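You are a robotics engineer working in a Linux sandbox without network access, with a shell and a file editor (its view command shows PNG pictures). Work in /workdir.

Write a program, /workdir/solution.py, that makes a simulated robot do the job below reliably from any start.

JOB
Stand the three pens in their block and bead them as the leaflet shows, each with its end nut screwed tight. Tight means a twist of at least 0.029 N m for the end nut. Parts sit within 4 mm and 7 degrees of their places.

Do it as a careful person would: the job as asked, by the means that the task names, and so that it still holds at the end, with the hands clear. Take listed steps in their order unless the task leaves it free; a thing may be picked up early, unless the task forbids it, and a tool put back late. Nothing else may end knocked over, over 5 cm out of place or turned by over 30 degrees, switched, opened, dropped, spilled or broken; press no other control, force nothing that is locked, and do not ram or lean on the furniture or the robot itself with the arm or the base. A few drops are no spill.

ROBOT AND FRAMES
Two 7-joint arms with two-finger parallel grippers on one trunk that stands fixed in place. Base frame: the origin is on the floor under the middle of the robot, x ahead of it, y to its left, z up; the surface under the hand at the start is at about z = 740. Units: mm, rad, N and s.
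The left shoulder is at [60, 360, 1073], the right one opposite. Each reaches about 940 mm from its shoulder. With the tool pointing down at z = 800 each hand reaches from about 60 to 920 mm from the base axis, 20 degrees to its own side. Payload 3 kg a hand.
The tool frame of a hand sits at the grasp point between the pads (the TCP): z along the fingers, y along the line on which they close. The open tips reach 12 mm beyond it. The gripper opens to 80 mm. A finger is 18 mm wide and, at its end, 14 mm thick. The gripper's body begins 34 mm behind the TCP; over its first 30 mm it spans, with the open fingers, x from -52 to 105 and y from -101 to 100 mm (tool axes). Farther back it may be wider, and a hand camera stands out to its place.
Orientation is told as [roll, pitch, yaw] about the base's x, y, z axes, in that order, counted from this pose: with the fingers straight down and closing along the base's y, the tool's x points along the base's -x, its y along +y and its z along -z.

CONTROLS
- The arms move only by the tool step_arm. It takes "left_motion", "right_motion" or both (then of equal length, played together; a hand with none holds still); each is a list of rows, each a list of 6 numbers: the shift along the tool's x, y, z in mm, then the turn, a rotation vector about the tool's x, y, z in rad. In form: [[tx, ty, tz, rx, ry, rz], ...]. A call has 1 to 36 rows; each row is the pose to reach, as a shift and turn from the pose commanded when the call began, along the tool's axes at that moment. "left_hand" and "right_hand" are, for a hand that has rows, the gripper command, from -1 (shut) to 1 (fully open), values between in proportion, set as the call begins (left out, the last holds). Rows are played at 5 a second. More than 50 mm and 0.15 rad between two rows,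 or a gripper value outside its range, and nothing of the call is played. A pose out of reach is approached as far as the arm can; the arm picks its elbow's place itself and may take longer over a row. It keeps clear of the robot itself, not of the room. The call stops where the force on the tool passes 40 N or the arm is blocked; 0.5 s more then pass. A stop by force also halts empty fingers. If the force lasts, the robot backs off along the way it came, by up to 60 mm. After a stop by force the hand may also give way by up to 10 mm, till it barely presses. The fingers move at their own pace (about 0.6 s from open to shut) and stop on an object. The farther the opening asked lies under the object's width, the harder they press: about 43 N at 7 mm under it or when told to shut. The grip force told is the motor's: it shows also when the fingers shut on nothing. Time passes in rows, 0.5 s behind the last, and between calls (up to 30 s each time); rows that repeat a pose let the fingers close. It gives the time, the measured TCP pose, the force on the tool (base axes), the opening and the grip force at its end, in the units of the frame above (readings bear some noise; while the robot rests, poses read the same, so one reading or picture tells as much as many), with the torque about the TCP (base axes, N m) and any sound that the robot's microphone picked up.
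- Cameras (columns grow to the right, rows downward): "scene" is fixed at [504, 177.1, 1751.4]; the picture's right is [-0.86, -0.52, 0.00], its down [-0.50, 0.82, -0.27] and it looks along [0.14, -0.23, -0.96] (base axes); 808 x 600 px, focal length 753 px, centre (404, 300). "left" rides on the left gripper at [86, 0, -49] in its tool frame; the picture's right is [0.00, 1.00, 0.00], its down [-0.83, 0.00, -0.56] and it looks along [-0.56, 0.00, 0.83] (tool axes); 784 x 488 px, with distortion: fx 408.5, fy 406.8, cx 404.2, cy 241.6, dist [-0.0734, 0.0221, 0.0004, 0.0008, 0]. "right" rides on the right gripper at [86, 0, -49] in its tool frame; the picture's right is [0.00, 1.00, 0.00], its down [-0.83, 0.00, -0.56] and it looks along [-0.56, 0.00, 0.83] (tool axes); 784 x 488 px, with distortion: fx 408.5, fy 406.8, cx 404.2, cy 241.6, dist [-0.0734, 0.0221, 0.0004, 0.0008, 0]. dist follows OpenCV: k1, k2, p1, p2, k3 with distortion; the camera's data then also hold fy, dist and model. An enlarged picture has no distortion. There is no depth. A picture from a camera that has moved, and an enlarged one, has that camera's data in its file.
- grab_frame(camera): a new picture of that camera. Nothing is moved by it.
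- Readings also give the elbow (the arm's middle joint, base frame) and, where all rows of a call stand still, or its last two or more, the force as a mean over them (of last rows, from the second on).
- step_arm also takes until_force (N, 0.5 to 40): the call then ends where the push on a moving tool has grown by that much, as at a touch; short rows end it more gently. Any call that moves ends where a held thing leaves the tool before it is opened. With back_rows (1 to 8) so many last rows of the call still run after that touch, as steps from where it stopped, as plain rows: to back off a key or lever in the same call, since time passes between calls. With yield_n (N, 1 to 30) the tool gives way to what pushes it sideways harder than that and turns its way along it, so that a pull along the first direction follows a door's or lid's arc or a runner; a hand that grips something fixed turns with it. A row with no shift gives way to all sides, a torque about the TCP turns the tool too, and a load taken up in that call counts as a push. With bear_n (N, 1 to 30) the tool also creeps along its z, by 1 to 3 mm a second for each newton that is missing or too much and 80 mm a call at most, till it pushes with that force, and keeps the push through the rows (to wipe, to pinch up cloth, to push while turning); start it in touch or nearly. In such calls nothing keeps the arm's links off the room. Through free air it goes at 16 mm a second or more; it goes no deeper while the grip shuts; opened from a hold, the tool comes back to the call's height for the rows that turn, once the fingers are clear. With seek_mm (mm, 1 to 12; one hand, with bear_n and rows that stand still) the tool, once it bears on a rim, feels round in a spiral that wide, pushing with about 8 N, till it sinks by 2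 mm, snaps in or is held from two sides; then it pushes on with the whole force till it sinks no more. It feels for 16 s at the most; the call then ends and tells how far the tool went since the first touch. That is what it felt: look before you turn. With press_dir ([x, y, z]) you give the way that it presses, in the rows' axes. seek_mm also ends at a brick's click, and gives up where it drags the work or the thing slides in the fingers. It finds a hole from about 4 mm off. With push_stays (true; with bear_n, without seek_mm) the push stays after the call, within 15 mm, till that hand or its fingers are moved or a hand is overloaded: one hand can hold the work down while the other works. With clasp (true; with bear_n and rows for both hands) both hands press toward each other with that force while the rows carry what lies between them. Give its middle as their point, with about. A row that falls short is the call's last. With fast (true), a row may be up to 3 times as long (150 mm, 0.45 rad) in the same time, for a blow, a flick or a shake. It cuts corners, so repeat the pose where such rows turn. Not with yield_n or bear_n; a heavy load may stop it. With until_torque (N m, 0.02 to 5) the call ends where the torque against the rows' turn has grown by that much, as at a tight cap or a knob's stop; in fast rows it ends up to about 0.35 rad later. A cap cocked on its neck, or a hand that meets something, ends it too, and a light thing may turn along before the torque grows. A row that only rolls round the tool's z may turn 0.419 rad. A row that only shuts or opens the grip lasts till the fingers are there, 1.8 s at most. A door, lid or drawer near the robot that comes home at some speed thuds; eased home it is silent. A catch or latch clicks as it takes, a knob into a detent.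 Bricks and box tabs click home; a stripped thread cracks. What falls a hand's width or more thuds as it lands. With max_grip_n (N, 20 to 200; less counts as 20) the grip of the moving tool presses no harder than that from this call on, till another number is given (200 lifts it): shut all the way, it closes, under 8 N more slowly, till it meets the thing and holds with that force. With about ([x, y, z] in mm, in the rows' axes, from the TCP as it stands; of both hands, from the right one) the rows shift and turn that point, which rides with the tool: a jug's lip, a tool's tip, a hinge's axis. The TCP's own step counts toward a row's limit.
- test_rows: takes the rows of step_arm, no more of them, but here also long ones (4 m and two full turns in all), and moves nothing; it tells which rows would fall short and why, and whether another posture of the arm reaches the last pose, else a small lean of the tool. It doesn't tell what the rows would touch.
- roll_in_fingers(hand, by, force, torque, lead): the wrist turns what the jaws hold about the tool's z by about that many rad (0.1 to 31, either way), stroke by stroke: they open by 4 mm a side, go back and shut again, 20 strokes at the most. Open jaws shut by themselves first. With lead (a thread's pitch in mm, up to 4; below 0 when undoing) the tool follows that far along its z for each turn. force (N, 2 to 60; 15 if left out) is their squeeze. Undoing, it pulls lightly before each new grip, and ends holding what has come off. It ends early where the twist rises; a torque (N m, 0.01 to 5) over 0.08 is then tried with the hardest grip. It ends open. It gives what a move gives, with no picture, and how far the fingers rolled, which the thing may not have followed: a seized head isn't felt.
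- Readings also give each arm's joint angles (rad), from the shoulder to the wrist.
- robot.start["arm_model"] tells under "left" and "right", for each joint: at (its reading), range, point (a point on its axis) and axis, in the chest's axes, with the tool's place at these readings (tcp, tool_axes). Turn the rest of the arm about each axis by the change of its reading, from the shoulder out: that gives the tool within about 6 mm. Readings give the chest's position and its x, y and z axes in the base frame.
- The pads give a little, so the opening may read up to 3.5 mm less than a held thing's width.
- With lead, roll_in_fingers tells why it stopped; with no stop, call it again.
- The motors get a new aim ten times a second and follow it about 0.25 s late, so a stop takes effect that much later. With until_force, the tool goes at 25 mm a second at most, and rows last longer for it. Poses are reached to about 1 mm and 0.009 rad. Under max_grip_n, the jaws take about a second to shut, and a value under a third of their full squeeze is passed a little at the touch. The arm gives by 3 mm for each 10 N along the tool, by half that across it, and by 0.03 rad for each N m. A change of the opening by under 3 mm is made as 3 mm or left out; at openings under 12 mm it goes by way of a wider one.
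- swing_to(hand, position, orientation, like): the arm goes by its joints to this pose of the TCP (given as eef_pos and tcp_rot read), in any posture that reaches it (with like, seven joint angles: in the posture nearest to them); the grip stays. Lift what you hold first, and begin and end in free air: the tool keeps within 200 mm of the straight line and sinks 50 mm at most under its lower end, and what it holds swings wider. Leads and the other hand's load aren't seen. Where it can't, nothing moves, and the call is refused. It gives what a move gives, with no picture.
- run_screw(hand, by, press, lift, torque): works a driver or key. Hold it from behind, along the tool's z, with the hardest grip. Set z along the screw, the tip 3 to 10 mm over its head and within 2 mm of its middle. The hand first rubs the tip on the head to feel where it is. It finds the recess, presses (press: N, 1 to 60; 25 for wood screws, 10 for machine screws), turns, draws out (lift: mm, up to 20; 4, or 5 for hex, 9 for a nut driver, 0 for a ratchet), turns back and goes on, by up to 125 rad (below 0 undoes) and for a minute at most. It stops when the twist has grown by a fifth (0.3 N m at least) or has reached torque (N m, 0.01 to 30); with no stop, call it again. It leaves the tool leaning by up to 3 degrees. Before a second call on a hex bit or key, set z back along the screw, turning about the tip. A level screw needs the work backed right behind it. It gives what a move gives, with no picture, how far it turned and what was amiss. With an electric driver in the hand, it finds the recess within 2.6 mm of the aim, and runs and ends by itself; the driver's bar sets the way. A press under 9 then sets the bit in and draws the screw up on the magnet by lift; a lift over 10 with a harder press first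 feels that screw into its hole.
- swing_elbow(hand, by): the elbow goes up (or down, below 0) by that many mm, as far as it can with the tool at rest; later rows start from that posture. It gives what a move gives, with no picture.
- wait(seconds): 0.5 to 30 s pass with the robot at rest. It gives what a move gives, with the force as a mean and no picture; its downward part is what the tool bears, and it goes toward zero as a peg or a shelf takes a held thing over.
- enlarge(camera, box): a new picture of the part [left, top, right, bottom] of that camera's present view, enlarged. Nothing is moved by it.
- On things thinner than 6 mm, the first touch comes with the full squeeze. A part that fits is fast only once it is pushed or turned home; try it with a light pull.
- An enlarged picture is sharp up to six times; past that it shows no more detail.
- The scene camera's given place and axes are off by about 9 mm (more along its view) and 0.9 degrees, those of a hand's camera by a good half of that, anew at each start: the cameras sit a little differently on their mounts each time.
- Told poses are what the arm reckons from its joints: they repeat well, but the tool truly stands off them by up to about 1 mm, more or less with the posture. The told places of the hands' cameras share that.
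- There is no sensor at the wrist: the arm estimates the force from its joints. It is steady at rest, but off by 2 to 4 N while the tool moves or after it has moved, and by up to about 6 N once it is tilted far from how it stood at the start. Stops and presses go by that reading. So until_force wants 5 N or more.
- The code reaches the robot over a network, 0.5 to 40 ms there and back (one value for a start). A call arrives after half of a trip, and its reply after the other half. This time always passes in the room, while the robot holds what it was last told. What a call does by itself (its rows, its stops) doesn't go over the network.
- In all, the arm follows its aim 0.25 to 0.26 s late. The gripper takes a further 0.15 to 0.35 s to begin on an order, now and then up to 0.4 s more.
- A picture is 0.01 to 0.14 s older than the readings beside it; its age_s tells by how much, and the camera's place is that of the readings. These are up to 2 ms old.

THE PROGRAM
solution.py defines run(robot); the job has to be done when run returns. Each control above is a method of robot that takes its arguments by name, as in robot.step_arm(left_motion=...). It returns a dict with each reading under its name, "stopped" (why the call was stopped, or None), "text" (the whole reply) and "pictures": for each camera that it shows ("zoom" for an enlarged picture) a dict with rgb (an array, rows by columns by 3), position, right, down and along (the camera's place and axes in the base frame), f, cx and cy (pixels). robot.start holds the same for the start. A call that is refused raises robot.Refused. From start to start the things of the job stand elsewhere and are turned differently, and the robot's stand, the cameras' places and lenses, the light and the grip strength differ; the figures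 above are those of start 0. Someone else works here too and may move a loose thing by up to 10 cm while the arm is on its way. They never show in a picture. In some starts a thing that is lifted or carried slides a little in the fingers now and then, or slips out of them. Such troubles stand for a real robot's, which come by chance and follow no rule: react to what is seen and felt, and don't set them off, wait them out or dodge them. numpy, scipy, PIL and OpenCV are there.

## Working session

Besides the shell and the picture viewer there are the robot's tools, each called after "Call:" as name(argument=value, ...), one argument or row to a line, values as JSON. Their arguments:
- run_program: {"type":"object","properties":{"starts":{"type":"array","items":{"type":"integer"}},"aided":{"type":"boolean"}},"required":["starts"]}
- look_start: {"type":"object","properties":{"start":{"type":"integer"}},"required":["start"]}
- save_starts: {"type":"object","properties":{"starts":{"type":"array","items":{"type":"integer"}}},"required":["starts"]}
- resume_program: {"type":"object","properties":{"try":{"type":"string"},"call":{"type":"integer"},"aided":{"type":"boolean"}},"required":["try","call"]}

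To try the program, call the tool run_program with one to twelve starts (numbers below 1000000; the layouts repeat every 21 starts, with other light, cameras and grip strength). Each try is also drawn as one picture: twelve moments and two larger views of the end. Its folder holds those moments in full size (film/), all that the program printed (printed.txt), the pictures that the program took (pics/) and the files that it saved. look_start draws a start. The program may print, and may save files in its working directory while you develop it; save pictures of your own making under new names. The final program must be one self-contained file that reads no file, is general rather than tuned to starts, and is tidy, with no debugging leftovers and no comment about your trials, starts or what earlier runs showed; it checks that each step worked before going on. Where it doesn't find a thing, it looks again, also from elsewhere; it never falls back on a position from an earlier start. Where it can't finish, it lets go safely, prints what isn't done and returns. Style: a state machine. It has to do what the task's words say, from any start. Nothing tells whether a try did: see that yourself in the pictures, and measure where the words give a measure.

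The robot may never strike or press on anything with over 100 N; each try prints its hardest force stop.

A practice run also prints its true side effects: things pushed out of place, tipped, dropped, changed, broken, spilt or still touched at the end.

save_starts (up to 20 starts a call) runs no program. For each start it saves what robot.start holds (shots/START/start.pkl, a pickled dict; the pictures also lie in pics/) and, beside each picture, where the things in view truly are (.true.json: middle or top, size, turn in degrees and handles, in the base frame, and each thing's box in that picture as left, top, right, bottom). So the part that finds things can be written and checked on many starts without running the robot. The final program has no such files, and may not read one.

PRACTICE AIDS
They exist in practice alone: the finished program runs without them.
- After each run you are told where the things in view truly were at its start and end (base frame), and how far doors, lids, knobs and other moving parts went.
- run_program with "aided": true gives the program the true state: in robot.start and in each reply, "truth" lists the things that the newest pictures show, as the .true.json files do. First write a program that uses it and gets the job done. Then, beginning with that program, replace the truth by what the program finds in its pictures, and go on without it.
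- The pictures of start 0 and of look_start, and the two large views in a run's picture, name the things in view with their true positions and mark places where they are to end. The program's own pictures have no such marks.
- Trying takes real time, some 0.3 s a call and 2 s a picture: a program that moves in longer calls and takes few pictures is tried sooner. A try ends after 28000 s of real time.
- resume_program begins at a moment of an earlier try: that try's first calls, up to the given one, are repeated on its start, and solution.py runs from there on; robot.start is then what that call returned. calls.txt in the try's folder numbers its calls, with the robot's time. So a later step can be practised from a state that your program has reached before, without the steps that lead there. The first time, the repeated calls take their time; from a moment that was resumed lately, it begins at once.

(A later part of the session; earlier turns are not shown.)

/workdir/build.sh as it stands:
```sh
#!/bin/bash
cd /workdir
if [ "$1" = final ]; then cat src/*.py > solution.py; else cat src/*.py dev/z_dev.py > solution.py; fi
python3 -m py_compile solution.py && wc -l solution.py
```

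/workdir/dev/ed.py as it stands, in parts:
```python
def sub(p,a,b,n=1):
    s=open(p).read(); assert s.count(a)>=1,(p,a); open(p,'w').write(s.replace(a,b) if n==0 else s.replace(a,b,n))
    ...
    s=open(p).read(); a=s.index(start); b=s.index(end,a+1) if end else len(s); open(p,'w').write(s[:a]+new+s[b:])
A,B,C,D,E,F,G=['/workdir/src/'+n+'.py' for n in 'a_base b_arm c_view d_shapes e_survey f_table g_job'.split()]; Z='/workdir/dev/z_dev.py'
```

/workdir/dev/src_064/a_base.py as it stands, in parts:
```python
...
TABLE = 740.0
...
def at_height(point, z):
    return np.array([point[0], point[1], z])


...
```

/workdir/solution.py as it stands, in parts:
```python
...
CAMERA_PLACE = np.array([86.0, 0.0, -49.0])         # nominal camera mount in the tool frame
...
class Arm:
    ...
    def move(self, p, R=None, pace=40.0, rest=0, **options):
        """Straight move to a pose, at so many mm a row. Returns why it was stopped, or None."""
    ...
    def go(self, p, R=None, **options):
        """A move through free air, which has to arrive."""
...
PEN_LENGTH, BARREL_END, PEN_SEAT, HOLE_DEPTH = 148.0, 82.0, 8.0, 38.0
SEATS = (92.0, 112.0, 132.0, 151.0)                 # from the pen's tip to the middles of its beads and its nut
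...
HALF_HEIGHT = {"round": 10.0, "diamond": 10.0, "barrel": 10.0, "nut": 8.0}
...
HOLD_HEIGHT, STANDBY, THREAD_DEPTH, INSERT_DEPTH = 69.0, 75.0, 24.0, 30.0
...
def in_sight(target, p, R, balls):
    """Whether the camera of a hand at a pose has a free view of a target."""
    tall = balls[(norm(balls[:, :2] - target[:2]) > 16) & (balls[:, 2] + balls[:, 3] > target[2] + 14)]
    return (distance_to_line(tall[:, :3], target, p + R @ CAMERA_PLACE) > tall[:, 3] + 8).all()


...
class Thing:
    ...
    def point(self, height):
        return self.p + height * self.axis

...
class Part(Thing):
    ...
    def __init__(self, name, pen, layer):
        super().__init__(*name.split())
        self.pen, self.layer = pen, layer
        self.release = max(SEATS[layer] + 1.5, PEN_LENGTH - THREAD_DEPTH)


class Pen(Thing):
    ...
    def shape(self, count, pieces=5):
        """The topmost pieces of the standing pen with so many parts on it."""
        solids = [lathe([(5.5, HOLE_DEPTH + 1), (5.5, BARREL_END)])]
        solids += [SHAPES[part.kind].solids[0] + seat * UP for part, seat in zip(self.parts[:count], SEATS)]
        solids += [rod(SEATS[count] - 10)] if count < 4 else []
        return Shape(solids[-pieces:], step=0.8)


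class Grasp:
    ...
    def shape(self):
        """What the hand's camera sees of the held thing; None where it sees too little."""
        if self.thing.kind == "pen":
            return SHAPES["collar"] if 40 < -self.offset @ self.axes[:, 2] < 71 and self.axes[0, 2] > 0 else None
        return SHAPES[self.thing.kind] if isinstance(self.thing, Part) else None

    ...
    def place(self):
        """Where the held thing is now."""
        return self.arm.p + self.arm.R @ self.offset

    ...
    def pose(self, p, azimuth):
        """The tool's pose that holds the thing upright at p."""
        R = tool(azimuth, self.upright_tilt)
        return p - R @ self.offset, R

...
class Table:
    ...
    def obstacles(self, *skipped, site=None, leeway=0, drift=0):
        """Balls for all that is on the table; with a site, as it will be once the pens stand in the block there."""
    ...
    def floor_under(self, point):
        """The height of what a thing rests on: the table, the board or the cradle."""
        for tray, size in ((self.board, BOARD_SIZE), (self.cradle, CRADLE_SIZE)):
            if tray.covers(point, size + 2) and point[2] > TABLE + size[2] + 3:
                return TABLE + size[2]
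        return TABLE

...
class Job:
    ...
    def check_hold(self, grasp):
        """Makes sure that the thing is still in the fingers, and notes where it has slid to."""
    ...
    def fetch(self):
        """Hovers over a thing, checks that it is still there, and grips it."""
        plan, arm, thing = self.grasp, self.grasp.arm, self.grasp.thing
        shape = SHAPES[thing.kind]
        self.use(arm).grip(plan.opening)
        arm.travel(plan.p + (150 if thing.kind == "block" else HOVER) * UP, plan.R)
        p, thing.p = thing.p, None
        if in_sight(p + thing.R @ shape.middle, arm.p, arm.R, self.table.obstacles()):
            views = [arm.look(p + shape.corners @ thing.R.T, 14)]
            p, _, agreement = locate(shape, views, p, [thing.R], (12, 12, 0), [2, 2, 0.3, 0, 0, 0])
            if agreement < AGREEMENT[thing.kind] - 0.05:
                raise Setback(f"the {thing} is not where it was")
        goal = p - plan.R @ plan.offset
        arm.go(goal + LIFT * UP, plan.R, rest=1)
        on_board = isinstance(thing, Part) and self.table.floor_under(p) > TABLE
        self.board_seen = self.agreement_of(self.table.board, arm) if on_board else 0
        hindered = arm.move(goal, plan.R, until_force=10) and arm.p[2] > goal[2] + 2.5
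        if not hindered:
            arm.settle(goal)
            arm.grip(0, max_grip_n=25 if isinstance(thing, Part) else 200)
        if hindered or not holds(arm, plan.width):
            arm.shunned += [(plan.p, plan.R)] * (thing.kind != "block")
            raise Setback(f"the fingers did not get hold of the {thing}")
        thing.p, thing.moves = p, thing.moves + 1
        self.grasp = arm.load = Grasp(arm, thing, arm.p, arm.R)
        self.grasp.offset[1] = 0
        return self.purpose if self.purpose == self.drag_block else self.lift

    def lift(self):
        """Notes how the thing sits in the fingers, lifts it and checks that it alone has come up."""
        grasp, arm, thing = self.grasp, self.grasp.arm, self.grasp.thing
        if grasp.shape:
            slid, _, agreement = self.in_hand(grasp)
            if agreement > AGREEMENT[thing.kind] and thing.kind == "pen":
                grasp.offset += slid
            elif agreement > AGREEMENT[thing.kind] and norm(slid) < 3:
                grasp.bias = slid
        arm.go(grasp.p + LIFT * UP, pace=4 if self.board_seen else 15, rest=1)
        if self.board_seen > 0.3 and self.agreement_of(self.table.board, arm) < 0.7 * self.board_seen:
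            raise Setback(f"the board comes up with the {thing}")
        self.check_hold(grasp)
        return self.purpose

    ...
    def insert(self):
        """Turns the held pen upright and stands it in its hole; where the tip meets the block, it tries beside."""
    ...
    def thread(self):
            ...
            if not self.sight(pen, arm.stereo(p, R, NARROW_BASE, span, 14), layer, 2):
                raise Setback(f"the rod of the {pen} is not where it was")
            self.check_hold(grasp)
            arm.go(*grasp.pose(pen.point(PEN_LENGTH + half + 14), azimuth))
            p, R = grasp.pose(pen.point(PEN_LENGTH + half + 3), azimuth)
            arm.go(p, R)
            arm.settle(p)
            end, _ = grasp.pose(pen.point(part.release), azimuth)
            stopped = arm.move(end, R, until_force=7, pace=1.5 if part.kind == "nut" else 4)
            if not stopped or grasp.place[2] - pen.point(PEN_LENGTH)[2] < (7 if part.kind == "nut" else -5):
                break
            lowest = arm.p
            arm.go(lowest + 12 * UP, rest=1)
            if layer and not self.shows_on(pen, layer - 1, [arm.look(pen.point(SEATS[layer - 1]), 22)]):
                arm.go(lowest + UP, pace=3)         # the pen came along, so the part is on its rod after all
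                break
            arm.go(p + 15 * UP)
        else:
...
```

```bash
cd /workdir && cat dev/ed.py && python3 - <<'E'
import sys; sys.path.insert(0,'/workdir/dev')
from ed import *
sub(G,'''        p, thing.p = thing.p, None
        if in_sight(p + thing.R @ shape.middle, arm.p, arm.R, self.table.obstacles()):''','''        p, thing.p = thing.p, None
        if isinstance(thing, Part) and thing.upright:               # a wrong height would shift it along the view
            p = at_height(p, np.clip(self.table.floor_under(p) + HALF_HEIGHT[thing.kind], p[2] - 3, p[2] + 3))
        if in_sight(p + thing.R @ shape.middle, arm.p, arm.R, self.table.obstacles()):''')
sub(G,'''        goal = p - plan.R @ plan.offset
''','''        goal = at_height(p - plan.R @ plan.offset, plan.p[2])
''')
sub(G,'''            self.check_hold(grasp)
            arm.go(*grasp.pose(pen.point(PEN_LENGTH + half + 14), azimuth))''','''            ray = pen.point(PEN_LENGTH) - p - R @ CAMERA_PLACE      # depth is taken from the height, as for the part
            pen.p = pen.p + ray * (TABLE + PEN_SEAT - pen.p[2]) / ray[2]
            self.check_hold(grasp)
            arm.go(*grasp.pose(pen.point(PEN_LENGTH + half + 14), azimuth))''')
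sub(G,'''            stopped = arm.move(end, R, until_force=7, pace=1.5 if part.kind == "nut" else 4)
            if not stopped or grasp.place[2] - pen.point(PEN_LENGTH)[2] < (7 if part.kind == "nut" else -5):''','''            arm.move(end, R, until_force=7, pace=1.5 if part.kind == "nut" else 4)
            if grasp.place[2] - pen.point(PEN_LENGTH)[2] < (6.5 if part.kind == "nut" else -5):''')
sub(F,"max(SEATS[layer] + 1.5, PEN_LENGTH - THREAD_DEPTH)","max(SEATS[layer] + 1.0, PEN_LENGTH - THREAD_DEPTH)")
E
./build.sh final; diff dev/solution_064.py solution.py; grep -n -A8 "^def tool" src/a_base.py
```

```text
def sub(p,a,b,n=1):
    s=open(p).read(); assert s.count(a)>=1,(p,a); open(p,'w').write(s.replace(a,b) if n==0 else s.replace(a,b,n))
def between(p,start,end,new):
    s=open(p).read(); a=s.index(start); b=s.index(end,a+1) if end else len(s); open(p,'w').write(s[:a]+new+s[b:])
A,B,C,D,E,F,G=['/workdir/src/'+n+'.py' for n in 'a_base b_arm c_view d_shapes e_survey f_table g_job'.split()]; Z='/workdir/dev/z_dev.py'
1971 solution.py
900c900
<         self.release = max(SEATS[layer] + 1.5, PEN_LENGTH - THREAD_DEPTH)
---
>         self.release = max(SEATS[layer] + 1.0, PEN_LENGTH - THREAD_DEPTH)
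1740a1741,1742
>         if isinstance(thing, Part) and thing.upright:               # a wrong height would shift it along the view
>             p = at_height(p, np.clip(self.table.floor_under(p) + HALF_HEIGHT[thing.kind], p[2] - 3, p[2] + 3))
1746c1748
<         goal = p - plan.R @ plan.offset
---
>         goal = at_height(p - plan.R @ plan.offset, plan.p[2])
1849a1852,1853
>             ray = pen.point(PEN_LENGTH) - p - R @ CAMERA_PLACE      # depth is taken from the height, as for the part
>             pen.p = pen.p + ray * (TABLE + PEN_SEAT - pen.p[2]) / ray[2]
1856,1857c1860,1861
<             stopped = arm.move(end, R, until_force=7, pace=1.5 if part.kind == "nut" else 4)
<             if not stopped or grasp.place[2] - pen.point(PEN_LENGTH)[2] < (7 if part.kind == "nut" else -5):
---
>             arm.move(end, R, until_force=7, pace=1.5 if part.kind == "nut" else 4)
>             if grasp.place[2] - pen.point(PEN_LENGTH)[2] < (6.5 if part.kind == "nut" else -5):
66:def tool(azimuth, tilt=0.0):
67-    """Tool axes with the camera's side toward the azimuth and the fingers leaning that way by the tilt."""
68-    return turn(UP * np.radians(azimuth)) @ turn([0, -np.radians(tilt), 0]) @ np.diag([1.0, -1.0, -1.0])
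69-
70-
71-def attitude(R):
72-    """The azimuth and tilt of tool axes."""
73-    return azimuth_of(R[:, 1]) + 90, np.degrees(np.arctan2(R[2, 0], -R[2, 2]))
74-
```

```bash
cd /workdir && cat build.sh && ./build.sh final && wc -l solution.py && awk 'length>120' solution.py | wc -l && diff dev/solution_064.py solution.py; ls runs | tail -5
```

```text
#!/bin/bash
cd /workdir
if [ "$1" = final ]; then cat src/*.py > solution.py; else cat src/*.py dev/z_dev.py > solution.py; fi
python3 -m py_compile solution.py && wc -l solution.py
1971 solution.py
1971 solution.py
0
900c900
<         self.release = max(SEATS[layer] + 1.5, PEN_LENGTH - THREAD_DEPTH)
---
>         self.release = max(SEATS[layer] + 1.0, PEN_LENGTH - THREAD_DEPTH)
1740a1741,1742
>         if isinstance(thing, Part) and thing.upright:               # a wrong height would shift it along the view
>             p = at_height(p, np.clip(self.table.floor_under(p) + HALF_HEIGHT[thing.kind], p[2] - 3, p[2] + 3))
1746c1748
<         goal = p - plan.R @ plan.offset
---
>         goal = at_height(p - plan.R @ plan.offset, plan.p[2])
1849a1852,1853
>             ray = pen.point(PEN_LENGTH) - p - R @ CAMERA_PLACE      # depth is taken from the height, as for the part
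>             pen.p = pen.p + ray * (TABLE + PEN_SEAT - pen.p[2]) / ray[2]
1856,1857c1860,1861
<             stopped = arm.move(end, R, until_force=7, pace=1.5 if part.kind == "nut" else 4)
<             if not stopped or grasp.place[2] - pen.point(PEN_LENGTH)[2] < (7 if part.kind == "nut" else -5):
---
>             arm.move(end, R, until_force=7, pace=1.5 if part.kind == "nut" else 4)
>             if grasp.place[2] - pen.point(PEN_LENGTH)[2] < (6.5 if part.kind == "nut" else -5):
067_start206
067_start207
068_start207
069_start207
070_start207
```

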